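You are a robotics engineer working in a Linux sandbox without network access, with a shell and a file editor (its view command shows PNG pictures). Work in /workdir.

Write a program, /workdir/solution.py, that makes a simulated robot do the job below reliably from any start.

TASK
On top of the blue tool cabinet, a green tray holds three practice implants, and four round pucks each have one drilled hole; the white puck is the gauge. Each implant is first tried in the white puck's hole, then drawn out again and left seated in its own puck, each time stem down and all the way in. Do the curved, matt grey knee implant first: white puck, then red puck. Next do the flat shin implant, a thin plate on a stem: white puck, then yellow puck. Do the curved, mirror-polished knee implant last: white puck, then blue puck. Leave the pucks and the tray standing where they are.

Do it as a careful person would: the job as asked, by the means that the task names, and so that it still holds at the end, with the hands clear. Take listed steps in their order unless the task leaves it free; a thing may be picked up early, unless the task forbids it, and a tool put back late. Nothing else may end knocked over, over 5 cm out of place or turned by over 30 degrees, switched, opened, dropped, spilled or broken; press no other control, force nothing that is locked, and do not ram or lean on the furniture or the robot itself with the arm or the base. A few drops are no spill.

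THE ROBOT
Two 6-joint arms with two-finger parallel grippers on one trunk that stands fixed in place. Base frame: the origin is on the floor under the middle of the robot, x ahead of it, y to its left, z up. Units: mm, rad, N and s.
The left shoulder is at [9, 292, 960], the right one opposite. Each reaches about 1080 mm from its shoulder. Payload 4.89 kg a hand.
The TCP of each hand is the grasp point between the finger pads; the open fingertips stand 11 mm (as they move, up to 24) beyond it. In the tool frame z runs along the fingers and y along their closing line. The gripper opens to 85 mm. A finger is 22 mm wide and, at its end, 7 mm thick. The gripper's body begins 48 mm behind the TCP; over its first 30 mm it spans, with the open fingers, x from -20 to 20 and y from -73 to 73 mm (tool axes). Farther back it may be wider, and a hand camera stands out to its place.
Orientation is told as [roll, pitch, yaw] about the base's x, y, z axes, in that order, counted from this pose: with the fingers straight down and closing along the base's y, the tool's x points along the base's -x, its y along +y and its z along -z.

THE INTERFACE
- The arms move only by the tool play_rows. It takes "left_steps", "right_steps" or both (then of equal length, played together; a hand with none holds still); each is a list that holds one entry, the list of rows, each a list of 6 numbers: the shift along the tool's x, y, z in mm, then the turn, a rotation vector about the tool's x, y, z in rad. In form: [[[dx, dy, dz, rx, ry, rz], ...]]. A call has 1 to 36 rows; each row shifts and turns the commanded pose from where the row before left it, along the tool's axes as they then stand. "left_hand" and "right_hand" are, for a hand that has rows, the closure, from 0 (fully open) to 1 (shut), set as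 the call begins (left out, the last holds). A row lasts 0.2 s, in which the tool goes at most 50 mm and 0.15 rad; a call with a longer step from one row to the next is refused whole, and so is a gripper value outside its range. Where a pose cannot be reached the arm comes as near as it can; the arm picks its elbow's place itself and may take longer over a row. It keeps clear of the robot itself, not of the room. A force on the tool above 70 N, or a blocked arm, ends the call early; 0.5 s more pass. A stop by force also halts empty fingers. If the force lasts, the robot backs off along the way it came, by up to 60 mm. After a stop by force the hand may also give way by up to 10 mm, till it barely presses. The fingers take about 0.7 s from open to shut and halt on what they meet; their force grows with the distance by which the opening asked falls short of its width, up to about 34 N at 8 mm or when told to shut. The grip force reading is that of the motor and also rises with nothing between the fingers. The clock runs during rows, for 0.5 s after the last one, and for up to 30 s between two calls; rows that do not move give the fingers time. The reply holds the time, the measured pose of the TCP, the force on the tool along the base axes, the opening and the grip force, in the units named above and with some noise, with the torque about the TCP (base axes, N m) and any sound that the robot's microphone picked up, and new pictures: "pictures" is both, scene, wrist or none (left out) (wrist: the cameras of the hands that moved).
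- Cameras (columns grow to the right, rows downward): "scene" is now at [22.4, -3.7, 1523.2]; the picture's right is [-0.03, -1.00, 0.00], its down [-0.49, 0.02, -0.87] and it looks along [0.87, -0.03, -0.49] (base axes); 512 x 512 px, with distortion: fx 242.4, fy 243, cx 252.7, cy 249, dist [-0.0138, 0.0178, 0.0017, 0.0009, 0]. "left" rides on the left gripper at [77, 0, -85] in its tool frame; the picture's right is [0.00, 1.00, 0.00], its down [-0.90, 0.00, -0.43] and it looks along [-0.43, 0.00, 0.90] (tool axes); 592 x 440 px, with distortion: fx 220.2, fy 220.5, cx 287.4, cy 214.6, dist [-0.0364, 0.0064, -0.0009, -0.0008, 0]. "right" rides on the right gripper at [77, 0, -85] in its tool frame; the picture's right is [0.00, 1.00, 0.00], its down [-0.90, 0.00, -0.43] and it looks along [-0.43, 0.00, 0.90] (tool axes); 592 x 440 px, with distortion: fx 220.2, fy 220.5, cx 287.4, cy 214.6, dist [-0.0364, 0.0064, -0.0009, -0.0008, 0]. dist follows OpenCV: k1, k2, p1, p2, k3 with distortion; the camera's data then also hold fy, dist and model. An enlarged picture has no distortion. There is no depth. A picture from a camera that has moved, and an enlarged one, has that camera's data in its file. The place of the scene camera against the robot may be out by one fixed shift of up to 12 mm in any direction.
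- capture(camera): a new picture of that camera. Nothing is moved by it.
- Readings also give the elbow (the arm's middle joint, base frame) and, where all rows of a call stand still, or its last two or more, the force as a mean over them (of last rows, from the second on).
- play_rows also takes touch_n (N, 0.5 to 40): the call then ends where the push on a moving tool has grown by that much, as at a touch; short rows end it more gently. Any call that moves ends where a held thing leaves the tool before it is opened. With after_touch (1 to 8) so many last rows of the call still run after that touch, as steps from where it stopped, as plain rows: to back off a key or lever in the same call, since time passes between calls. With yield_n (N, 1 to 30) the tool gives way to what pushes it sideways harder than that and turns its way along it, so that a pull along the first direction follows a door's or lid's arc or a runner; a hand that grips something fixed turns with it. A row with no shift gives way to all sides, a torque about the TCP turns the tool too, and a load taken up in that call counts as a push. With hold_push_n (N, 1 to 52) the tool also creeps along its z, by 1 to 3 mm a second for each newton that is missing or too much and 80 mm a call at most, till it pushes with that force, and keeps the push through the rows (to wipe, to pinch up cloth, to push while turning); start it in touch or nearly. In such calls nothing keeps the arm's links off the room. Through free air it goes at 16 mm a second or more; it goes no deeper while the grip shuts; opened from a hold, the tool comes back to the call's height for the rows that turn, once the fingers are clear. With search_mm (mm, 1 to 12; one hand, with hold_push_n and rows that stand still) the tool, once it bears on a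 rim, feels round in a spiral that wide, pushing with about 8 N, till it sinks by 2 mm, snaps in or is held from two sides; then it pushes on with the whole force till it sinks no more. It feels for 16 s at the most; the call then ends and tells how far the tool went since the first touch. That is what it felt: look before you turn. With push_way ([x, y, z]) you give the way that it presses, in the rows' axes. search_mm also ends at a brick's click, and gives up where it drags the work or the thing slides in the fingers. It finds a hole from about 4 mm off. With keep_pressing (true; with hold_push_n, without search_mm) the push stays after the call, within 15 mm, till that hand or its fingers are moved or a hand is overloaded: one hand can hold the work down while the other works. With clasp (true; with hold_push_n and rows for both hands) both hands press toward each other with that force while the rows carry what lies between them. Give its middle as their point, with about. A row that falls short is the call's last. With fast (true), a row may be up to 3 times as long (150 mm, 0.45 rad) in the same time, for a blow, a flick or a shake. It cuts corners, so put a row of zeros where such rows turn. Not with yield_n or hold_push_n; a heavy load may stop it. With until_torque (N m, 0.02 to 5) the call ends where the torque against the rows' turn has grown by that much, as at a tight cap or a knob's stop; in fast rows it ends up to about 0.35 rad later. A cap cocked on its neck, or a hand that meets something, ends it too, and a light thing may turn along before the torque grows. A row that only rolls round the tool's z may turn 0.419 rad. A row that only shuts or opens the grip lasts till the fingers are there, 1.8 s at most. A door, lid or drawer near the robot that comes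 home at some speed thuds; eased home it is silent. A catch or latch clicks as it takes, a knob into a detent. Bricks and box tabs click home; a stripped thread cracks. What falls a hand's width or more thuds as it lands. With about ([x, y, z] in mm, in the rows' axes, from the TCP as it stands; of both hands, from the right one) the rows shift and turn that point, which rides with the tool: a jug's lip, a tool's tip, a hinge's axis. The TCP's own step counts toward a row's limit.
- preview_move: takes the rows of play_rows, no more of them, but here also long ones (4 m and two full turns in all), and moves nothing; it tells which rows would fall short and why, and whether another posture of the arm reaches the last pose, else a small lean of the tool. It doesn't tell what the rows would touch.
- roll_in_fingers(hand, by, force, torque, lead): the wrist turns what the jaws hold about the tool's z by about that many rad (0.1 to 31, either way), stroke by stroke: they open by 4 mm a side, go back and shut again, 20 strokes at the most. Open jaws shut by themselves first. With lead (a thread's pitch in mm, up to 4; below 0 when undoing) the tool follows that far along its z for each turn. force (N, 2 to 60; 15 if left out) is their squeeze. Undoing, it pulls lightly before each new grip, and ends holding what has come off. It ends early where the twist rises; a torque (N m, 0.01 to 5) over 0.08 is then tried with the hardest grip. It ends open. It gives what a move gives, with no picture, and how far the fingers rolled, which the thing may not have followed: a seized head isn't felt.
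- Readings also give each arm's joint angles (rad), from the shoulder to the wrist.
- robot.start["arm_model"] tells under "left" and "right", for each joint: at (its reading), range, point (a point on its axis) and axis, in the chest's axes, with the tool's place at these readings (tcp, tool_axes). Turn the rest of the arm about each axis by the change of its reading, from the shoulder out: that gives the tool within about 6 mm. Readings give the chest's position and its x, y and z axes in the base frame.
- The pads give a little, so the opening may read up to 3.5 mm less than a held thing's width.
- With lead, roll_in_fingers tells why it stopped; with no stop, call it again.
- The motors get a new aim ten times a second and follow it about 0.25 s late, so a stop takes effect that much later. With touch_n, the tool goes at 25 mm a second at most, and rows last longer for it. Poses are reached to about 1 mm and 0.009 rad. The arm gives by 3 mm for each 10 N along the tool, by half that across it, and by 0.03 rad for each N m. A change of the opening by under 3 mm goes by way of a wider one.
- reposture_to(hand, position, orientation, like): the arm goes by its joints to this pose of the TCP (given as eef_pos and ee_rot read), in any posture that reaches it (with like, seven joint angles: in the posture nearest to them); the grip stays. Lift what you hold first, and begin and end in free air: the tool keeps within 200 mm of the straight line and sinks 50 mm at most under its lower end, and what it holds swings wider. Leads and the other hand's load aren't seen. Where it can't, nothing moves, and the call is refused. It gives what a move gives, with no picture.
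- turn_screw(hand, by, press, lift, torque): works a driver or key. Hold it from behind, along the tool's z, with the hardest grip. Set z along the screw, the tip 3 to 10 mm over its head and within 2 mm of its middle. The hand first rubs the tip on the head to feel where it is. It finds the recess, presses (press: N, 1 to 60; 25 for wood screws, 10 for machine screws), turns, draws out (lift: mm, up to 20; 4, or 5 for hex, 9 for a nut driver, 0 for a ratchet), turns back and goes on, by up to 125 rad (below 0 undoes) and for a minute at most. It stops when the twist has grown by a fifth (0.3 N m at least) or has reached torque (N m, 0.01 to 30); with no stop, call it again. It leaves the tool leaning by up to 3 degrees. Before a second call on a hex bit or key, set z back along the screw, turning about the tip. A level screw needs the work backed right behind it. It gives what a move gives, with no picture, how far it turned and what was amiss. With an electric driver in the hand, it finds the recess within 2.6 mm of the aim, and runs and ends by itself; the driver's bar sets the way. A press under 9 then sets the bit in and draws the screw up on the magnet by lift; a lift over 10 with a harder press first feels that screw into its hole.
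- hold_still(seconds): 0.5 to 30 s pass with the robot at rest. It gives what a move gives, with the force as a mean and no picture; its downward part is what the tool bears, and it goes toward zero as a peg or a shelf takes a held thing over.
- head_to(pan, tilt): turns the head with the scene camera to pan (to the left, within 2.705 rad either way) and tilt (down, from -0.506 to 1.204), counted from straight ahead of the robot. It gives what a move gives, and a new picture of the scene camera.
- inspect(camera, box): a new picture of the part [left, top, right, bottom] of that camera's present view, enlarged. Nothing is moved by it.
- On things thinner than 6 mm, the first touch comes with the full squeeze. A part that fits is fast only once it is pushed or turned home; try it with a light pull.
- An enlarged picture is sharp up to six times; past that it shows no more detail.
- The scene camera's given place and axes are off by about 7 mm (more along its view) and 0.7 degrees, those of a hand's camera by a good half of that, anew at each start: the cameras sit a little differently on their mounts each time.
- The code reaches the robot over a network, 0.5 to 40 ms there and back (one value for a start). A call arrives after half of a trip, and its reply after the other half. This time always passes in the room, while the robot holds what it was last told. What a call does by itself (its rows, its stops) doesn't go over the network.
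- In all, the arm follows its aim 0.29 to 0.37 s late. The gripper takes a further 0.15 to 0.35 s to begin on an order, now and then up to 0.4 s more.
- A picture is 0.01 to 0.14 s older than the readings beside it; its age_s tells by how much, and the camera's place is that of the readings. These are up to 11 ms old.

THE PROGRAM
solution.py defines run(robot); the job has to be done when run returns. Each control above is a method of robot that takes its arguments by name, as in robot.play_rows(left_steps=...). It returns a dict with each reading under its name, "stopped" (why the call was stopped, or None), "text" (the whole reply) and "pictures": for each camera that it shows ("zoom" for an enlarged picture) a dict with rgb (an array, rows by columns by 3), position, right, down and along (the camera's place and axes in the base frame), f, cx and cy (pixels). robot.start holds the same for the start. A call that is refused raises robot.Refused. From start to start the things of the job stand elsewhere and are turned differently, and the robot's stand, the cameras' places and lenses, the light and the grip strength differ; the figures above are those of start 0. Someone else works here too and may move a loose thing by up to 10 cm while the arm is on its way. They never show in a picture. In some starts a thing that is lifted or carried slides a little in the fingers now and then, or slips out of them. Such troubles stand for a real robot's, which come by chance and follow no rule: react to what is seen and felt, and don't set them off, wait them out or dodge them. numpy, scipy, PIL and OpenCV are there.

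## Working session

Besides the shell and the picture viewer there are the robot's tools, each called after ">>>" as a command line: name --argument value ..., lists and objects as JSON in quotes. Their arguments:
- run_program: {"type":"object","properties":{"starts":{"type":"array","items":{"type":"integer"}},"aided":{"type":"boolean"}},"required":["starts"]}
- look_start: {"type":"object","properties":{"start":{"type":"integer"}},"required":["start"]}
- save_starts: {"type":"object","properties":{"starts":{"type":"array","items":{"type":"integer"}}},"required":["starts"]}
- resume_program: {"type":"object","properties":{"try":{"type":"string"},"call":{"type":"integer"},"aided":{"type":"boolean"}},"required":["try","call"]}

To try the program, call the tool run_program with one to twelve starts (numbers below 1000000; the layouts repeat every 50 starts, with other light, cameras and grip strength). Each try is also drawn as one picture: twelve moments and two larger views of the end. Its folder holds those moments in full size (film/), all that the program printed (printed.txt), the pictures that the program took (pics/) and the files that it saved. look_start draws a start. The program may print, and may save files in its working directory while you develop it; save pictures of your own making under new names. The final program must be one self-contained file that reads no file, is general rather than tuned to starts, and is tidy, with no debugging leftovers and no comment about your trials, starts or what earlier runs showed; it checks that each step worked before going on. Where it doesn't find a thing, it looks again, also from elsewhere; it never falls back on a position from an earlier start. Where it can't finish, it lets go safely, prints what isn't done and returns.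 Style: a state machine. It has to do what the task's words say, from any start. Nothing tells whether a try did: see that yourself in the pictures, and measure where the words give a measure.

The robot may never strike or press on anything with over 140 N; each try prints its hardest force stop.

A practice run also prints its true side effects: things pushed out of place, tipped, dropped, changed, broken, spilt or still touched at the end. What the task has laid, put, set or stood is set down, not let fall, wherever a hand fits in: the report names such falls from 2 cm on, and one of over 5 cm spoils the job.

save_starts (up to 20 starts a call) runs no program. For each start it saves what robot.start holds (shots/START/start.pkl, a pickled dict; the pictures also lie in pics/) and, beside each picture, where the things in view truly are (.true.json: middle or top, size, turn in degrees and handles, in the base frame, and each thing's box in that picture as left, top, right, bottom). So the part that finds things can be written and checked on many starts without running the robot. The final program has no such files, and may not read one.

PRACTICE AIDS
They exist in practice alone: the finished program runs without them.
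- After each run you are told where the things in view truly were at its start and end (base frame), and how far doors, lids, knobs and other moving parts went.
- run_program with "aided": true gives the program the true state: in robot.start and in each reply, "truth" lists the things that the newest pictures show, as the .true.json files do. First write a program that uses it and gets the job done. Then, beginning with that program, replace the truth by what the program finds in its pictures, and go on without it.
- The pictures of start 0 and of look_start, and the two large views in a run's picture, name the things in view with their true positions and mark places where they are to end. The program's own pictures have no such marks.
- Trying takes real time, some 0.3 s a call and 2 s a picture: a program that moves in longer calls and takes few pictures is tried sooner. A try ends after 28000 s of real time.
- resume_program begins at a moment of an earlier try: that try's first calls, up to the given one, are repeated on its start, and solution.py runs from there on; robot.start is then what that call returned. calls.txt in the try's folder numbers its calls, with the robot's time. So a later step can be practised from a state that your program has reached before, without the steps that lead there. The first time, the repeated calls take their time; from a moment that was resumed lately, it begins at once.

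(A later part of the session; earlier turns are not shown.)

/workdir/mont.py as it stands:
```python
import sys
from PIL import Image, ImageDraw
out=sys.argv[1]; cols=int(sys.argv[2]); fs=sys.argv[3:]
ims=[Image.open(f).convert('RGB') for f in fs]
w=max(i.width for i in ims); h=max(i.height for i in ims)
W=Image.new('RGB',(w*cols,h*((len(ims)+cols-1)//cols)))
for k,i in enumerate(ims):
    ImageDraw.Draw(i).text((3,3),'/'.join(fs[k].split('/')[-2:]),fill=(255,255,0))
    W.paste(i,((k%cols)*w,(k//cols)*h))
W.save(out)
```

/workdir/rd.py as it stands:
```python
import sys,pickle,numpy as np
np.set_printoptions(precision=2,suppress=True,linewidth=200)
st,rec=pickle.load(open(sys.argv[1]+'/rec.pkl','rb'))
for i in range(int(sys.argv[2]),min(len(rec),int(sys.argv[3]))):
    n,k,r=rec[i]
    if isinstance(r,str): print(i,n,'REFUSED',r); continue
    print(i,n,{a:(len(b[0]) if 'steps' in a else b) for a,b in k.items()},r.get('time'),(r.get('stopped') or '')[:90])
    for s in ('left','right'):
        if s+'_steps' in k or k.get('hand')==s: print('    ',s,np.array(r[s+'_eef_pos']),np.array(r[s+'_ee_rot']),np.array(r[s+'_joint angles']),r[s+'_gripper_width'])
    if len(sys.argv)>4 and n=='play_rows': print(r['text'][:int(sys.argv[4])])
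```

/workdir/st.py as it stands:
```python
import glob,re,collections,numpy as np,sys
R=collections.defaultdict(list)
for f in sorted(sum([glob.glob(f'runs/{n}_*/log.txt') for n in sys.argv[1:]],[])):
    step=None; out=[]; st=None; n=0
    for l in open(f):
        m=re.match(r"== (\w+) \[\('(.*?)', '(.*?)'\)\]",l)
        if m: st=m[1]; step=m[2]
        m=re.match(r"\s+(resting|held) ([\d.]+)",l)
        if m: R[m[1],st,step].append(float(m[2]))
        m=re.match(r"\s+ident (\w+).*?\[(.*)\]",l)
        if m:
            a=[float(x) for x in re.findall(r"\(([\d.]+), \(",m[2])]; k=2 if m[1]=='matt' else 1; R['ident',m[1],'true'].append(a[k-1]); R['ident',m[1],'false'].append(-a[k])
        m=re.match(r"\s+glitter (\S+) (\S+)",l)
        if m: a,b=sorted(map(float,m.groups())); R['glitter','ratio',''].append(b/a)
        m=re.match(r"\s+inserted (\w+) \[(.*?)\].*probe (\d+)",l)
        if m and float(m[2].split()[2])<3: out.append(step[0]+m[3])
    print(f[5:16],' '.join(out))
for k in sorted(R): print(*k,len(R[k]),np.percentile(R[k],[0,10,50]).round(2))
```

>>> run_program --starts '[20,21,22,23,24,25,26,27,28,29,51,53]'

```text
start 20: the program ran to its end; ended at 326 s after 216 calls; force stops 0; side effects: none; picture: runs/016_start20/film.png
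truly, at the start (base frame, mm): matt knee implant middle [491.0, -235.0, 1007.0], turned 90.0 degrees; white puck socket top [537.0, 146.0, 980.0], turned -169.0 degrees; red puck socket top [754.0, -160.0, 980.0], turned -101.0 degrees; flat shin implant middle [577.0, -150.0, 994.0], turned 90.0 degrees; yellow puck socket top [722.0, 18.0, 980.0], turned -20.0 degrees; polished knee implant middle [491.0, -65.0, 1007.0], turned 90.0 degrees; blue puck socket top [683.0, 186.0, 980.0], turned -69.0 degrees; socket tray middle [533.0, -150.0, 977.0], turned 90.0 degrees; carrier puck middle [537.0, 146.0, 983.0], turned -169.0 degrees; carrier puck middle [754.0, -160.0, 983.0], turned -101.0 degrees; carrier puck middle [683.0, 186.0, 983.0], turned -69.0 degrees; carrier puck middle [722.0, 18.0, 983.0], turned -20.0 degrees; top tool cabinet drawer middle [560.0, 0.0, 863.0], slid to 0.0 (shut 0.0, open 375.0)
truly, at the end (base frame, mm): matt knee implant middle [755.0, -160.0, 1019.0], turned 120.0 degrees; white puck socket top [536.0, 147.0, 980.0], turned -169.0 degrees; red puck socket top [753.0, -161.0, 980.0], turned -101.0 degrees; flat shin implant middle [723.0, 16.0, 1006.0], turned 51.0 degrees; yellow puck socket top [722.0, 18.0, 980.0], turned -20.0 degrees; polished knee implant middle [683.0, 186.0, 1019.0], turned 80.0 degrees; blue puck socket top [683.0, 186.0, 980.0], turned -69.0 degrees; big spanner middle [430.0, -590.0, 885.0], turned -178.0 degrees
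truly, parts that move: top tool cabinet drawer slides from 0 (shut) to 375 (open) mm: 0 at the start, 0 to 0 on the way, 0 at the end; second tool cabinet drawer slides from 0 (shut) to 375 (open) mm: 0 at the start, 0 to 0 on the way, 0 at the end; third tool cabinet drawer slides from 0 (shut) to 375 (open) mm: 0 at the start, 0 to 0 on the way, 0 at the end; socket switch turns from -7 (shut) to 7 (open) degrees: -7 at the start, -7 to -7 on the way, -7 at the end; second socket switch turns from -7 (shut) to 7 (open) degrees: 7 at the start, 7 to 7 on the way, 7 at the end
The matt knee is seated in the white puck.
The matt knee is seated in the red puck.
The shin is seated in the white puck.
The shin is seated in the yellow puck.
The polished knee is seated in the white puck.
The polished knee is seated in the blue puck.

start 21: the program ran to its end; ended at 351 s after 218 calls; force stops 0; side effects: none; picture: runs/016_start21/film.png
truly, at the start (base frame, mm): matt knee implant middle [621.0, -235.0, 1007.0], turned 90.0 degrees; white puck socket top [586.0, 144.0, 980.0], turned 171.0 degrees; red puck socket top [855.0, -189.0, 980.0], turned -102.0 degrees; flat shin implant middle [707.0, -150.0, 994.0], turned 90.0 degrees; yellow puck socket top [855.0, -48.0, 980.0], turned 103.0 degrees; polished knee implant middle [621.0, -65.0, 1007.0], turned 90.0 degrees; blue puck socket top [832.0, 231.0, 980.0], turned -111.0 degrees; carrier puck middle [586.0, 144.0, 983.0], turned 171.0 degrees; socket tray middle [663.0, -150.0, 977.0], turned 90.0 degrees; top tool cabinet drawer middle [610.0, 0.0, 863.0], slid to 0.0 (shut 0.0, open 375.0)
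truly, at the end (base frame, mm): matt knee implant middle [855.0, -189.0, 1019.0], turned 120.0 degrees; white puck socket top [584.0, 142.0, 980.0], turned 171.0 degrees; red puck socket top [855.0, -189.0, 980.0], turned -102.0 degrees; flat shin implant middle [855.0, -49.0, 1006.0], turned 42.0 degrees; yellow puck socket top [855.0, -48.0, 980.0], turned 103.0 degrees; polished knee implant middle [834.0, 231.0, 1019.0], turned 80.0 degrees; blue puck socket top [832.0, 231.0, 980.0], turned -111.0 degrees; big spanner middle [480.0, -590.0, 885.0], turned -178.0 degrees
truly, parts that move: top tool cabinet drawer slides from 0 (shut) to 375 (open) mm: 0 at the start, 0 to 0 on the way, 0 at the end; second tool cabinet drawer slides from 0 (shut) to 375 (open) mm: 0 at the start, 0 to 0 on the way, 0 at the end; third tool cabinet drawer slides from 0 (shut) to 375 (open) mm: 0 at the start, 0 to 0 on the way, 0 at the end; socket switch turns from -7 (shut) to 7 (open) degrees: -7 at the start, -7 to -7 on the way, -7 at the end; second socket switch turns from -7 (shut) to 7 (open) degrees: 7 at the start, 7 to 7 on the way, 7 at the end
The matt knee is seated in the white puck.
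The matt knee is seated in the red puck.
The shin is seated in the white puck.
The shin is seated in the yellow puck.
The polished knee is seated in the white puck.
The polished knee is seated in the blue puck.

start 22: the program ran to its end; ended at 343 s after 216 calls; force stops 0; side effects: none; picture: runs/016_start22/film.png
truly, at the start (base frame, mm): matt knee implant middle [578.0, -278.0, 1007.0], turned 90.0 degrees; white puck socket top [580.0, 87.0, 980.0], turned -135.0 degrees; red puck socket top [824.0, -254.0, 980.0], turned -26.0 degrees; flat shin implant middle [664.0, -193.0, 994.0], turned 90.0 degrees; yellow puck socket top [819.0, -62.0, 980.0], turned -22.0 degrees; polished knee implant middle [578.0, -108.0, 1007.0], turned 90.0 degrees; blue puck socket top [750.0, 145.0, 980.0], turned -63.0 degrees; socket tray middle [620.0, -193.0, 977.0], turned 90.0 degrees; carrier puck middle [580.0, 87.0, 983.0], turned -135.0 degrees; carrier puck middle [824.0, -254.0, 983.0], turned -26.0 degrees; carrier puck middle [819.0, -62.0, 983.0], turned -22.0 degrees
truly, at the end (base frame, mm): matt knee implant middle [824.0, -253.0, 1019.0], turned 110.0 degrees; white puck socket top [582.0, 86.0, 980.0], turned -135.0 degrees; red puck socket top [824.0, -254.0, 980.0], turned -26.0 degrees; flat shin implant middle [819.0, -60.0, 1006.0], turned 150.0 degrees; yellow puck socket top [819.0, -62.0, 980.0], turned -22.0 degrees; polished knee implant middle [750.0, 144.0, 1019.0], turned 80.0 degrees; blue puck socket top [750.0, 144.0, 980.0], turned -64.0 degrees; big spanner middle [480.0, -590.0, 885.0], turned -178.0 degrees
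truly, parts that move: top tool cabinet drawer slides from 0 (shut) to 375 (open) mm: 0 at the start, 0 to 0 on the way, 0 at the end; second tool cabinet drawer slides from 0 (shut) to 375 (open) mm: 0 at the start, 0 to 0 on the way, 0 at the end; third tool cabinet drawer slides from 0 (shut) to 375 (open) mm: 0 at the start, 0 to 0 on the way, 0 at the end
The matt knee is seated in the white puck.
The matt knee is seated in the red puck.
The shin is seated in the white puck.
The shin is seated in the yellow puck.
The polished knee is seated in the white puck.
The polished knee is seated in the blue puck.

start 23: the program ran to its end; ended at 316 s after 202 calls; force stops 0; side effects: none; picture: runs/016_start23/film.png
truly, at the start (base frame, mm): matt knee implant middle [645.0, -235.0, 1007.0], turned 90.0 degrees; white puck socket top [643.0, 134.0, 980.0], turned 75.0 degrees; red puck socket top [885.0, -203.0, 980.0], turned -43.0 degrees; flat shin implant middle [731.0, -150.0, 994.0], turned 90.0 degrees; yellow puck socket top [881.0, -6.0, 980.0], turned -97.0 degrees; polished knee implant middle [645.0, -65.0, 1007.0], turned 90.0 degrees; blue puck socket top [857.0, 253.0, 980.0], turned 13.0 degrees; carrier puck middle [643.0, 134.0, 983.0], turned 75.0 degrees; socket tray middle [687.0, -150.0, 977.0], turned 90.0 degrees; top tool cabinet drawer middle [610.0, 0.0, 863.0], slid to 0.0 (shut 0.0, open 375.0)
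truly, at the end (base frame, mm): matt knee implant middle [885.0, -204.0, 1019.0], turned 110.0 degrees; white puck socket top [640.0, 134.0, 980.0], turned 74.0 degrees; red puck socket top [885.0, -203.0, 980.0], turned -43.0 degrees; flat shin implant middle [882.0, -7.0, 1006.0], turned 41.0 degrees; yellow puck socket top [881.0, -6.0, 980.0], turned -97.0 degrees; polished knee implant middle [857.0, 253.0, 1019.0], turned 81.0 degrees; blue puck socket top [857.0, 253.0, 980.0], turned 13.0 degrees; big spanner middle [480.0, -590.0, 885.0], turned -178.0 degrees
truly, parts that move: top tool cabinet drawer slides from 0 (shut) to 375 (open) mm: 0 at the start, 0 to 0 on the way, 0 at the end; second tool cabinet drawer slides from 0 (shut) to 375 (open) mm: 0 at the start, 0 to 0 on the way, 0 at the end; third tool cabinet drawer slides from 0 (shut) to 375 (open) mm: 0 at the start, 0 to 0 on the way, 0 at the end
The matt knee is seated in the white puck.
The matt knee is seated in the red puck.
The shin is seated in the white puck.
The shin is seated in the yellow puck.
The polished knee is seated in the white puck.
The polished knee is seated in the blue puck.

start 24: the program ran to its end; ended at 439 s after 234 calls; force stops 0; side effects: none; picture: runs/016_start24/film.png
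truly, at the start (base frame, mm): matt knee implant middle [550.0, -185.0, 1007.0], turned 90.0 degrees; white puck socket top [540.0, 207.0, 980.0], turned 110.0 degrees; red puck socket top [849.0, -126.0, 980.0], turned -120.0 degrees; flat shin implant middle [636.0, -100.0, 994.0], turned 90.0 degrees; yellow puck socket top [764.0, 105.0, 980.0], turned -174.0 degrees; polished knee implant middle [550.0, -15.0, 1007.0], turned 90.0 degrees; blue puck socket top [673.0, 305.0, 980.0], turned -83.0 degrees; carrier puck middle [540.0, 207.0, 983.0], turned 110.0 degrees; socket tray middle [592.0, -100.0, 977.0], turned 90.0 degrees; carrier puck middle [673.0, 305.0, 983.0], turned -83.0 degrees
truly, at the end (base frame, mm): matt knee implant middle [849.0, -125.0, 1019.0], turned 110.0 degrees; white puck socket top [539.0, 204.0, 980.0], turned 110.0 degrees; red puck socket top [849.0, -126.0, 980.0], turned -120.0 degrees; flat shin implant middle [786.0, 104.0, 1006.0], turned 142.0 degrees; yellow puck socket top [786.0, 103.0, 980.0], turned -173.0 degrees; polished knee implant middle [675.0, 304.0, 1019.0], turned 60.0 degrees; blue puck socket top [673.0, 305.0, 980.0], turned -83.0 degrees; big spanner middle [480.0, -540.0, 885.0], turned -178.0 degrees
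truly, parts that move: top tool cabinet drawer slides from 0 (shut) to 375 (open) mm: 0 at the start, 0 to 0 on the way, 0 at the end; second tool cabinet drawer slides from 0 (shut) to 375 (open) mm: 0 at the start, 0 to 0 on the way, 0 at the end; third tool cabinet drawer slides from 0 (shut) to 375 (open) mm: 0 at the start, 0 to 0 on the way, 0 at the end; socket switch turns from -7 (shut) to 7 (open) degrees: -7 at the start, -7 to -7 on the way, -7 at the end; second socket switch turns from -7 (shut) to 7 (open) degrees: 7 at the start, 7 to 7 on the way, 7 at the end
The matt knee is seated in the white puck.
The matt knee is seated in the red puck.
The shin is seated in the white puck.
The shin is seated in the yellow puck.
carry: the polished knee has left the fingers
The polished knee is seated in the white puck.
The polished knee is seated in the blue puck.

start 25: the program ran to its end; ended at 325 s after 203 calls; force stops 0; side effects: none; picture: runs/016_start25/film.png
truly, at the start (base frame, mm): matt knee implant middle [578.0, -318.0, 1007.0], turned 90.0 degrees; white puck socket top [608.0, 80.0, 980.0], turned -39.0 degrees; red puck socket top [839.0, -198.0, 980.0], turned -2.0 degrees; flat shin implant middle [664.0, -233.0, 994.0], turned 90.0 degrees; yellow puck socket top [810.0, -53.0, 980.0], turned 90.0 degrees; polished knee implant middle [578.0, -148.0, 1007.0], turned 90.0 degrees; blue puck socket top [767.0, 117.0, 980.0], turned 39.0 degrees; socket tray middle [620.0, -233.0, 977.0], turned 90.0 degrees; carrier puck middle [608.0, 80.0, 983.0], turned -39.0 degrees
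truly, at the end (base frame, mm): matt knee implant middle [839.0, -197.0, 1019.0], turned 120.0 degrees; white puck socket top [606.0, 80.0, 980.0], turned -39.0 degrees; red puck socket top [839.0, -198.0, 980.0], turned -2.0 degrees; flat shin implant middle [811.0, -54.0, 1006.0], turned 42.0 degrees; yellow puck socket top [810.0, -53.0, 980.0], turned 90.0 degrees; polished knee implant middle [767.0, 117.0, 1019.0], turned 80.0 degrees; blue puck socket top [767.0, 117.0, 980.0], turned 39.0 degrees
truly, parts that move: top tool cabinet drawer slides from 0 (shut) to 375 (open) mm: 0 at the start, 0 to 0 on the way, 0 at the end; second tool cabinet drawer slides from 0 (shut) to 375 (open) mm: 0 at the start, 0 to 0 on the way, 0 at the end; third tool cabinet drawer slides from 0 (shut) to 375 (open) mm: 0 at the start, 0 to 0 on the way, 0 at the end
The matt knee is seated in the white puck.
The matt knee is seated in the red puck.
The shin is seated in the white puck.
The shin is seated in the yellow puck.
The polished knee is seated in the white puck.
The polished knee is seated in the blue puck.

start 26: the program ran to its end; ended at 377 s after 248 calls; force stops 0; side effects: none; picture: runs/016_start26/film.png
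truly, at the start (base frame, mm): matt knee implant middle [628.0, -235.0, 1007.0], turned 90.0 degrees; white puck socket top [549.0, 136.0, 980.0], turned 72.0 degrees; red puck socket top [853.0, -206.0, 980.0], turned -118.0 degrees; flat shin implant middle [714.0, -150.0, 994.0], turned 90.0 degrees; yellow puck socket top [855.0, 21.0, 980.0], turned -59.0 degrees; polished knee implant middle [628.0, -65.0, 1007.0], turned 90.0 degrees; blue puck socket top [742.0, 213.0, 980.0], turned 97.0 degrees; socket tray middle [670.0, -150.0, 977.0], turned 90.0 degrees; carrier puck middle [549.0, 136.0, 983.0], turned 72.0 degrees; carrier puck middle [853.0, -206.0, 983.0], turned -118.0 degrees; socket switch middle [936.0, -385.0, 1217.0], turned to -7.0 degrees (shut -7.0, open 7.0); top tool cabinet drawer middle [610.0, 0.0, 863.0], slid to 0.0 (shut 0.0, open 375.0); big spanner middle [480.0, -590.0, 885.0], turned -178.0 degrees
truly, at the end (base frame, mm): matt knee implant middle [855.0, -205.0, 1019.0], turned 90.0 degrees; white puck socket top [548.0, 135.0, 980.0], turned 71.0 degrees; red puck socket top [853.0, -205.0, 980.0], turned -118.0 degrees; flat shin implant middle [855.0, 19.0, 1006.0], turned 31.0 degrees; yellow puck socket top [855.0, 21.0, 980.0], turned -59.0 degrees; polished knee implant middle [742.0, 213.0, 1019.0], turned 90.0 degrees; blue puck socket top [742.0, 212.0, 980.0], turned 97.0 degrees; big spanner middle [480.0, -590.0, 885.0], turned -178.0 degrees
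truly, parts that move: socket switch turns from -7 (shut) to 7 (open) degrees: -7 at the start, -7 to -7 on the way, -7 at the end; top tool cabinet drawer slides from 0 (shut) to 375 (open) mm: 0 at the start, 0 to 0 on the way, 0 at the end; second tool cabinet drawer slides from 0 (shut) to 375 (open) mm: 0 at the start, 0 to 0 on the way, 0 at the end; third tool cabinet drawer slides from 0 (shut) to 375 (open) mm: 0 at the start, 0 to 0 on the way, 0 at the end; second socket switch turns from -7 (shut) to 7 (open) degrees: 7 at the start, 7 to 7 on the way, 7 at the end
The matt knee is seated in the white puck.
The matt knee is seated in the red puck.
The shin is seated in the white puck.
The shin is seated in the yellow puck.
The polished knee is seated in the white puck.
The polished knee is seated in the blue puck.

start 27: the program ran to its end; ended at 317 s after 198 calls; force stops 0; side effects: none; picture: runs/016_start27/film.png
truly, at the start (base frame, mm): matt knee implant middle [528.0, -249.0, 1007.0], turned 90.0 degrees; white puck socket top [518.0, 111.0, 980.0], turned -25.0 degrees; red puck socket top [768.0, -214.0, 980.0], turned -127.0 degrees; flat shin implant middle [614.0, -164.0, 994.0], turned 90.0 degrees; yellow puck socket top [755.0, -6.0, 980.0], turned -24.0 degrees; polished knee implant middle [528.0, -79.0, 1007.0], turned 90.0 degrees; blue puck socket top [710.0, 179.0, 980.0], turned 3.0 degrees; carrier puck middle [518.0, 111.0, 983.0], turned -25.0 degrees; socket tray middle [570.0, -164.0, 977.0], turned 90.0 degrees; carrier puck middle [710.0, 179.0, 983.0], turned 3.0 degrees; top tool cabinet drawer middle [560.0, -50.0, 863.0], slid to 0.0 (shut 0.0, open 375.0)
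truly, at the end (base frame, mm): matt knee implant middle [768.0, -214.0, 1019.0], turned 120.0 degrees; white puck socket top [516.0, 111.0, 980.0], turned -25.0 degrees; red puck socket top [768.0, -214.0, 980.0], turned -127.0 degrees; flat shin implant middle [756.0, -6.0, 1006.0], turned 42.0 degrees; yellow puck socket top [755.0, -5.0, 980.0], turned -24.0 degrees; polished knee implant middle [710.0, 179.0, 1019.0], turned 80.0 degrees; blue puck socket top [710.0, 179.0, 980.0], turned 3.0 degrees; big spanner middle [430.0, -640.0, 885.0], turned -178.0 degrees
truly, parts that move: top tool cabinet drawer slides from 0 (shut) to 375 (open) mm: 0 at the start, 0 to 0 on the way, 0 at the end; second tool cabinet drawer slides from 0 (shut) to 375 (open) mm: 0 at the start, 0 to 0 on the way, 0 at the end; third tool cabinet drawer slides from 0 (shut) to 375 (open) mm: 0 at the start, 0 to 0 on the way, 0 at the end
The matt knee is seated in the white puck.
The matt knee is seated in the red puck.
The shin is seated in the white puck.
The shin is seated in the yellow puck.
The polished knee is seated in the white puck.
The polished knee is seated in the blue puck.

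start 28: the program ran to its end; ended at 288 s after 181 calls; force stops 0; side effects: none; picture: runs/016_start28/film.png
truly, at the start (base frame, mm): matt knee implant middle [496.0, -235.0, 1007.0], turned 90.0 degrees; white puck socket top [520.0, 104.0, 980.0], turned -124.0 degrees; red puck socket top [738.0, -170.0, 980.0], turned 90.0 degrees; flat shin implant middle [582.0, -150.0, 994.0], turned 90.0 degrees; yellow puck socket top [746.0, -38.0, 980.0], turned 71.0 degrees; polished knee implant middle [496.0, -65.0, 1007.0], turned 90.0 degrees; blue puck socket top [687.0, 143.0, 980.0], turned 92.0 degrees; socket tray middle [538.0, -150.0, 977.0], turned 90.0 degrees; carrier puck middle [520.0, 104.0, 983.0], turned -124.0 degrees; carrier puck middle [738.0, -170.0, 983.0], turned 90.0 degrees; carrier puck middle [687.0, 143.0, 983.0], turned 92.0 degrees; socket switch middle [886.0, -385.0, 1217.0], turned to -7.0 degrees (shut -7.0, open 7.0); top tool cabinet drawer middle [560.0, 0.0, 863.0], slid to 0.0 (shut 0.0, open 375.0); carrier puck middle [746.0, -38.0, 983.0], turned 71.0 degrees; big spanner middle [430.0, -590.0, 885.0], turned -178.0 degrees
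truly, at the end (base frame, mm): matt knee implant middle [737.0, -170.0, 1019.0], turned 120.0 degrees; white puck socket top [520.0, 104.0, 980.0], turned -124.0 degrees; red puck socket top [738.0, -170.0, 980.0], turned 90.0 degrees; flat shin implant middle [747.0, -39.0, 1006.0], turned 41.0 degrees; yellow puck socket top [746.0, -38.0, 980.0], turned 71.0 degrees; polished knee implant middle [688.0, 143.0, 1019.0], turned 131.0 degrees; blue puck socket top [687.0, 143.0, 980.0], turned 92.0 degrees; big spanner middle [430.0, -590.0, 885.0], turned -178.0 degrees
truly, parts that move: socket switch turns from -7 (shut) to 7 (open) degrees: -7 at the start, -7 to -7 on the way, -7 at the end; top tool cabinet drawer slides from 0 (shut) to 375 (open) mm: 0 at the start, 0 to 0 on the way, 0 at the end; second tool cabinet drawer slides from 0 (shut) to 375 (open) mm: 0 at the start, 0 to 0 on the way, 0 at the end; third tool cabinet drawer slides from 0 (shut) to 375 (open) mm: 0 at the start, 0 to 0 on the way, 0 at the end; second socket switch turns from -7 (shut) to 7 (open) degrees: 7 at the start, 7 to 7 on the way, 7 at the end
The matt knee is seated in the white puck.
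The matt knee is seated in the red puck.
The shin is seated in the white puck.
The shin is seated in the yellow puck.
The polished knee is seated in the white puck.
The polished knee is seated in the blue puck.

start 29: the program ran to its end; ended at 329 s after 211 calls; force stops 0; side effects: none; picture: runs/016_start29/film.png
truly, at the start (base frame, mm): matt knee implant middle [578.0, -252.0, 1007.0], turned 90.0 degrees; white puck socket top [615.0, 146.0, 980.0], turned 49.0 degrees; red puck socket top [839.0, -152.0, 980.0], turned -99.0 degrees; flat shin implant middle [664.0, -167.0, 994.0], turned 90.0 degrees; yellow puck socket top [810.0, 13.0, 980.0], turned 90.0 degrees; polished knee implant middle [578.0, -82.0, 1007.0], turned 90.0 degrees; blue puck socket top [755.0, 228.0, 980.0], turned 75.0 degrees; socket tray middle [620.0, -167.0, 977.0], turned 90.0 degrees; carrier puck middle [615.0, 146.0, 983.0], turned 49.0 degrees
truly, at the end (base frame, mm): matt knee implant middle [840.0, -151.0, 1019.0], turned 120.0 degrees; white puck socket top [616.0, 145.0, 980.0], turned 49.0 degrees; red puck socket top [839.0, -152.0, 980.0], turned -99.0 degrees; flat shin implant middle [811.0, 12.0, 1006.0], turned 32.0 degrees; yellow puck socket top [810.0, 13.0, 980.0], turned 90.0 degrees; polished knee implant middle [755.0, 229.0, 1019.0], turned 90.0 degrees; blue puck socket top [755.0, 228.0, 980.0], turned 75.0 degrees
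truly, parts that move: top tool cabinet drawer slides from 0 (shut) to 375 (open) mm: 0 at the start, 0 to 0 on the way, 0 at the end; second tool cabinet drawer slides from 0 (shut) to 375 (open) mm: 0 at the start, 0 to 0 on the way, 0 at the end; third tool cabinet drawer slides from 0 (shut) to 375 (open) mm: 0 at the start, 0 to 0 on the way, 0 at the end; socket switch turns from -7 (shut) to 7 (open) degrees: -7 at the start, -7 to -7 on the way, -7 at the end; second socket switch turns from -7 (shut) to 7 (open) degrees: 7 at the start, 7 to 7 on the way, 7 at the end
The matt knee is seated in the white puck.
The matt knee is seated in the red puck.
The shin is seated in the white puck.
The shin is seated in the yellow puck.
The polished knee is seated in the white puck.
The polished knee is seated in the blue puck.

start 51: the program ran to its end; ended at 292 s after 195 calls; force stops 0; side effects: none; picture: runs/016_start51/film.png
truly, at the start (base frame, mm): matt knee implant middle [593.0, -285.0, 1007.0], turned 90.0 degrees; white puck socket top [533.0, 46.0, 980.0], turned -146.0 degrees; red puck socket top [808.0, -251.0, 980.0], turned -151.0 degrees; flat shin implant middle [679.0, -200.0, 994.0], turned 90.0 degrees; yellow puck socket top [823.0, -70.0, 980.0], turned -7.0 degrees; polished knee implant middle [593.0, -115.0, 1007.0], turned 90.0 degrees; blue puck socket top [747.0, 118.0, 980.0], turned 29.0 degrees; carrier puck middle [533.0, 46.0, 983.0], turned -146.0 degrees; socket tray middle [635.0, -200.0, 977.0], turned 90.0 degrees; carrier puck middle [808.0, -251.0, 983.0], turned -151.0 degrees; carrier puck middle [747.0, 118.0, 983.0], turned 29.0 degrees; top tool cabinet drawer middle [560.0, -50.0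, 863.0], slid to 0.0 (shut 0.0, open 375.0); big spanner middle [430.0, -640.0, 885.0], turned -178.0 degrees
truly, at the end (base frame, mm): matt knee implant middle [808.0, -251.0, 1019.0], turned 120.0 degrees; white puck socket top [532.0, 45.0, 980.0], turned -146.0 degrees; red puck socket top [808.0, -251.0, 980.0], turned -151.0 degrees; flat shin implant middle [824.0, -72.0, 1006.0], turned 32.0 degrees; yellow puck socket top [823.0, -70.0, 980.0], turned -7.0 degrees; polished knee implant middle [747.0, 118.0, 1019.0], turned 121.0 degrees; blue puck socket top [747.0, 118.0, 980.0], turned 29.0 degrees
truly, parts that move: top tool cabinet drawer slides from 0 (shut) to 375 (open) mm: 0 at the start, 0 to 0 on the way, 0 at the end; second tool cabinet drawer slides from 0 (shut) to 375 (open) mm: 0 at the start, 0 to 0 on the way, 0 at the end; third tool cabinet drawer slides from 0 (shut) to 375 (open) mm: 0 at the start, 0 to 0 on the way, 0 at the end; socket switch turns from -7 (shut) to 7 (open) degrees: -7 at the start, -7 to -7 on the way, -7 at the end
The matt knee is seated in the white puck.
The matt knee is seated in the red puck.
The shin is seated in the white puck.
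The shin is seated in the yellow puck.
The polished knee is seated in the white puck.
The polished knee is seated in the blue puck.

start 53: the program ran to its end; ended at 284 s after 188 calls; force stops 0; side effects: none; picture: runs/016_start53/film.png
truly, at the start (base frame, mm): matt knee implant middle [578.0, -317.0, 1007.0], turned 90.0 degrees; white puck socket top [600.0, 48.0, 980.0], turned 90.0 degrees; red puck socket top [820.0, -252.0, 980.0], turned 90.0 degrees; flat shin implant middle [664.0, -232.0, 994.0], turned 90.0 degrees; yellow puck socket top [802.0, -69.0, 980.0], turned -122.0 degrees; polished knee implant middle [578.0, -147.0, 1007.0], turned 90.0 degrees; blue puck socket top [757.0, 67.0, 980.0], turned -88.0 degrees; socket tray middle [620.0, -232.0, 977.0], turned 90.0 degrees; carrier puck middle [600.0, 48.0, 983.0], turned 90.0 degrees
truly, at the end (base frame, mm): matt knee implant middle [820.0, -252.0, 1019.0], turned 110.0 degrees; white puck socket top [598.0, 49.0, 980.0], turned 90.0 degrees; red puck socket top [820.0, -252.0, 980.0], turned 90.0 degrees; flat shin implant middle [802.0, -70.0, 1006.0], turned 41.0 degrees; yellow puck socket top [802.0, -69.0, 980.0], turned -122.0 degrees; polished knee implant middle [758.0, 67.0, 1019.0], turned 121.0 degrees; blue puck socket top [757.0, 67.0, 980.0], turned -88.0 degrees
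truly, parts that move: top tool cabinet drawer slides from 0 (shut) to 375 (open) mm: 0 at the start, 0 to 0 on the way, 0 at the end; second tool cabinet drawer slides from 0 (shut) to 375 (open) mm: 0 at the start, 0 to 0 on the way, 0 at the end; third tool cabinet drawer slides from 0 (shut) to 375 (open) mm: 0 at the start, 0 to 0 on the way, 0 at the end; socket switch turns from -7 (shut) to 7 (open) degrees: -7 at the start, -7 to -7 on the way, -7 at the end; second socket switch turns from -7 (shut) to 7 (open) degrees: 7 at the start, 7 to 7 on the way, 7 at the end
The matt knee is seated in the white puck.
The matt knee is seated in the red puck.
The shin is seated in the white puck.
The shin is seated in the yellow puck.
The polished knee is seated in the white puck.
The polished knee is seated in the blue puck.
```

```bash
cd /workdir; cp solution.py sol_v4_dev.py; python st.py 016; grep -n "yellow puck\|!!\|examine\|plan [lr]" runs/016_start24/log.txt | cut -c1-200
```

```text
016_start20 m0 m2 s0 s0 p0 p1
016_start21 m0 m1 s0 s0 p0 p3
016_start22 m2 m0 s1 s0 p1 p0
016_start23 m0 m0 s0 s1 p0 p0
016_start24 m0 m0 s1 s0 p0 p0
016_start25 m1 m1 s0 s0 p0 p0
016_start26 m0 m0 s2 s1 p1 p1
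016_start27 m0 m0 s0 s1 p1 p0
016_start28 m0 m0 s0 s0 p0 p0
016_start29 m0 m0 s0 s3 p1 p0
016_start51 m0 m0 s0 s0 p1 p0
016_start53 m0 m1 s0 s0 p0 p0
glitter ratio  12 [5.34 5.78 6.25]
held align matt knee 27 [0.7  0.78 0.81]
held align polished knee 26 [0.66 0.72 0.77]
held align shin 26 [0.7  0.72 0.77]
held carry matt knee 24 [0.47 0.74 0.82]
held carry polished knee 24 [0.59 0.67 0.74]
held carry shin 24 [0.65 0.71 0.77]
held lay_down polished knee 1 [0.67 0.67 0.67]
held lift matt knee 24 [0.75 0.78 0.81]
held lift polished knee 26 [0.69 0.76 0.82]
held lift shin 24 [0.71 0.73 0.75]
ident matt false 12 [-0.27 -0.27 -0.26]
ident matt true 12 [0.42 0.44 0.52]
ident shin false 12 [-0.27 -0.27 -0.26]
ident shin true 12 [0.66 0.69 0.75]
resting approach matt knee 24 [0.65 0.7  0.76]
resting approach polished knee 26 [0.64 0.74 0.78]
resting approach shin 24 [0.6  0.68 0.74]
resting release matt knee 24 [0.72 0.73 0.8 ]
resting release polished knee 24 [0.56 0.7  0.78]
resting release shin 24 [0.6  0.64 0.75]
6:   refit yellow puck [806.93 105.32 960.21] 0.83 <4>
10:   refit yellow puck [758.11 105.36 959.52] 0.89 <7>
13:   refit yellow puck [756.84 107.82 959.97] 0.85 <13>
20:   refit yellow puck [763.78 104.67 960.54] 0.77 <22>
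30:   plan right direct [ 0.6  0.  71.3] [ 0.43  0.   -0.9 ] 60 84 0.0 way [ 0.43 -0.   -0.9 ]
56:   plan right direct [ 0.6  0.  71.3] [ 0.43  0.   -0.9 ] 60 84 0.0 way [ 0.33  0.28 -0.9 ]
83:   plan left direct [ 0.4  3.  55.2] [ 0.   -0.43 -0.9 ] 43 67 0 way [ 0.   -0.43 -0.9 ]
113:   plan left direct [ 0.4  3.  55.2] [ 0.   -0.43 -0.9 ] 43 67 0 way [ 0.33 -0.29 -0.9 ]
124:   refit yellow puck [763.09 105.43 959.92] 0.87 <52>
128:   refit yellow puck [762.89 105.03 960.02] 0.87 <55>
140:   plan left direct [ 0.6  0.  71.3] [ 0.43  0.   -0.9 ] 60 84 0.0 way [ 0.43 -0.   -0.9 ]
151:!! carry the polished knee has left the fingers   [call 149 t 254 cpu 51]
157:   refit yellow puck [765.79 104.49 960.06] 0.06 <64> <65> <66>
158:   examine [655.     93.    978.107] [0.67] middle [650.1  94.  997.3] axis [ 0.51  0.1  -0.85] y [-0.2   0.98 -0.  ] <67> <68> <69>
160:   plan left lay down [ 0.  -4.8  9.1] [0.   0.78 0.63] 12 36 1.0 way [ 0.17  0.83 -0.54]
177:   refit yellow puck [783.77 101.86 960.07] 0.81 <75>
182:   examine [ 628.      93.    1008.107] [0.71] middle [631.4 108.9 990.2] axis [ 0.02 -1.    0.  ] y [-0.01 -0.   -1.  ] <81> <82> <83>
184:   plan left direct [  0.  -14.8  50.1] [-0.    0.56 -0.83] 57 81 1.0 way [-0.02  0.82 -0.57]
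211:   plan left direct [ 0.6  0.  71.3] [ 0.43  0.   -0.9 ] 60 84 0.0 way [-0.22 -0.38 -0.9 ]
```

View /workdir/runs/016_start24/film.png

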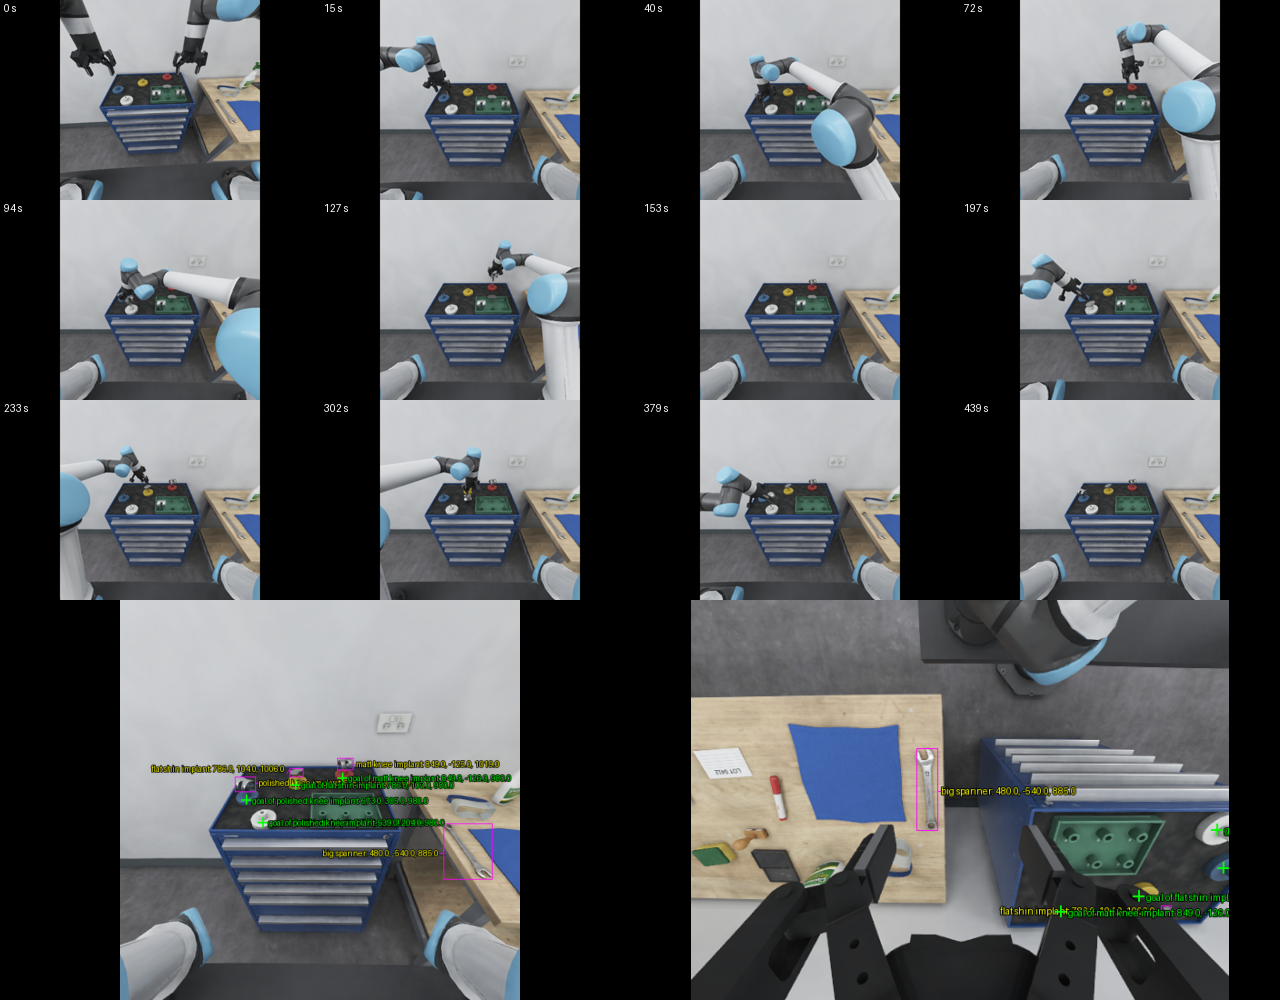

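```bash
cd /workdir; sed -n 145,160p runs/016_start24/log.txt | cut -c1-200; ls runs/016_start24/v06*; python mont.py /tmp/m.jpg 2 runs/016_start24/v06[0-3]*; python rd.py runs/016_start24 146 158 | cut -c1-200
```

```text
   gripped False 60.0 [0.18 0.06 0.09]
== lift [('polished knee', 'white')] left   [call 145 t 247 cpu 51]
   lifted 60.0 [ 0.5  0.5 -3.1]
   held 0.89 tip in tool [32.6   0.58 63.24] moved [ 0.42 -0.27 -1.8 ] [0.002 0.005 0.014] w 60.0 <58>
== carry [('polished knee', 'white')] left   [call 147 t 248 cpu 51]
   stopped: stopped in row 11 (left hand): the held thing left the tool; the commanded pose is now the measured one [-0.08  0.87 -0.09]
!! carry the polished knee has left the fingers   [call 149 t 254 cpu 51]
== search [('polished knee', 'white')] left   [call 149 t 254 cpu 51]
   refit white puck [537.08 203.41 960.11] 0.9 <59>
   over <60>
   metal [646.     93.    990.107] 0.57552594
   refit tray [ 590.25 -100.28  961.01] 0.76 <61> <62> <63>
   refit yellow puck [765.79 104.49 960.06] 0.06 <64> <65> <66>
   examine [655.     93.    978.107] [0.67] middle [650.1  94.  997.3] axis [ 0.51  0.1  -0.85] y [-0.2   0.98 -0.  ] <67> <68> <69>
== plan [('polished knee', 'white')] left   [call 158 t 270 cpu 67]
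   plan left lay down [ 0.  -4.8  9.1] [0.   0.78 0.63] 12 36 1.0 way [ 0.17  0.83 -0.54]
runs/016_start24/v060_over.jpg
runs/016_start24/v061_tray.jpg
runs/016_start24/v062_tray.jpg
runs/016_start24/v063_tray.jpg
runs/016_start24/v064_yellow_puck.jpg
runs/016_start24/v065_yellow_puck.jpg
runs/016_start24/v066_yellow_puck.jpg
runs/016_start24/v067_examine.jpg
runs/016_start24/v068_examine.jpg
runs/016_start24/v069_examine.jpg
146 inspect {'camera': 'left', 'box': [174, 144, 400, 312]} None 
147 play_rows {'left_steps': 11} 251.8 stopped in row 11 (left hand): the held thing left the tool; the commanded pose is now the
     left [ 542.3  205.4 1114.6] [-0.01 -0.45 -0.16] [ 0.16 -0.16  0.    1.96  2.26  1.56  0.  ] 0.0
148 play_rows {'left_steps': 6} 253.7 
     left [ 542.3  205.3 1114.6] [-0.01 -0.45 -0.16] [ 0.16 -0.16  0.    1.96  2.26  1.56  0.  ] 0.0
149 play_rows {'left_steps': 1, 'left_hand': 0.0} 255.6 
     left [ 542.3  205.3 1114.6] [-0.01 -0.45 -0.16] [ 0.16 -0.16  0.    1.96  2.26  1.56  0.  ] 85.1
150 play_rows {'left_steps': 8} 257.9 
     left [ 516.5  216.7 1221.3] [ 0.    0.19 -0.42] [ 0.17  0.12  0.    1.21  1.14  1.62 -0.24] 85.1
151 capture {'camera': 'left'} None 
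152 play_rows {'left_steps': 9} 261.9 
     left [ 663.2   81.6 1114.4] [ 0.    0.34 -0.51] [ 0.34  0.75  0.    0.56  0.97  1.63 -0.16] 85.1
153 inspect {'camera': 'left', 'box': [197, 144, 379, 279]} None 
154 play_rows {'left_steps': 12} 265.2 
     left [ 653.6  147.  1098.2] [-0.   -0.26 -1.6 ] [ 0.13  0.3   0.    1.36  1.69  1.31 -1.47] 85.1
155 inspect {'camera': 'left', 'box': [195, 142, 378, 278]} None 
156 play_rows {'left_steps': 19} 270.1 
     left [ 609.3   66.5 1091.4] [ 0.   -0.26  0.6 ] [0.45 0.31 0.   1.39 1.83 1.79 1.03] 85.1
157 inspect {'camera': 'left', 'box': [195, 143, 378, 279]} None 
```

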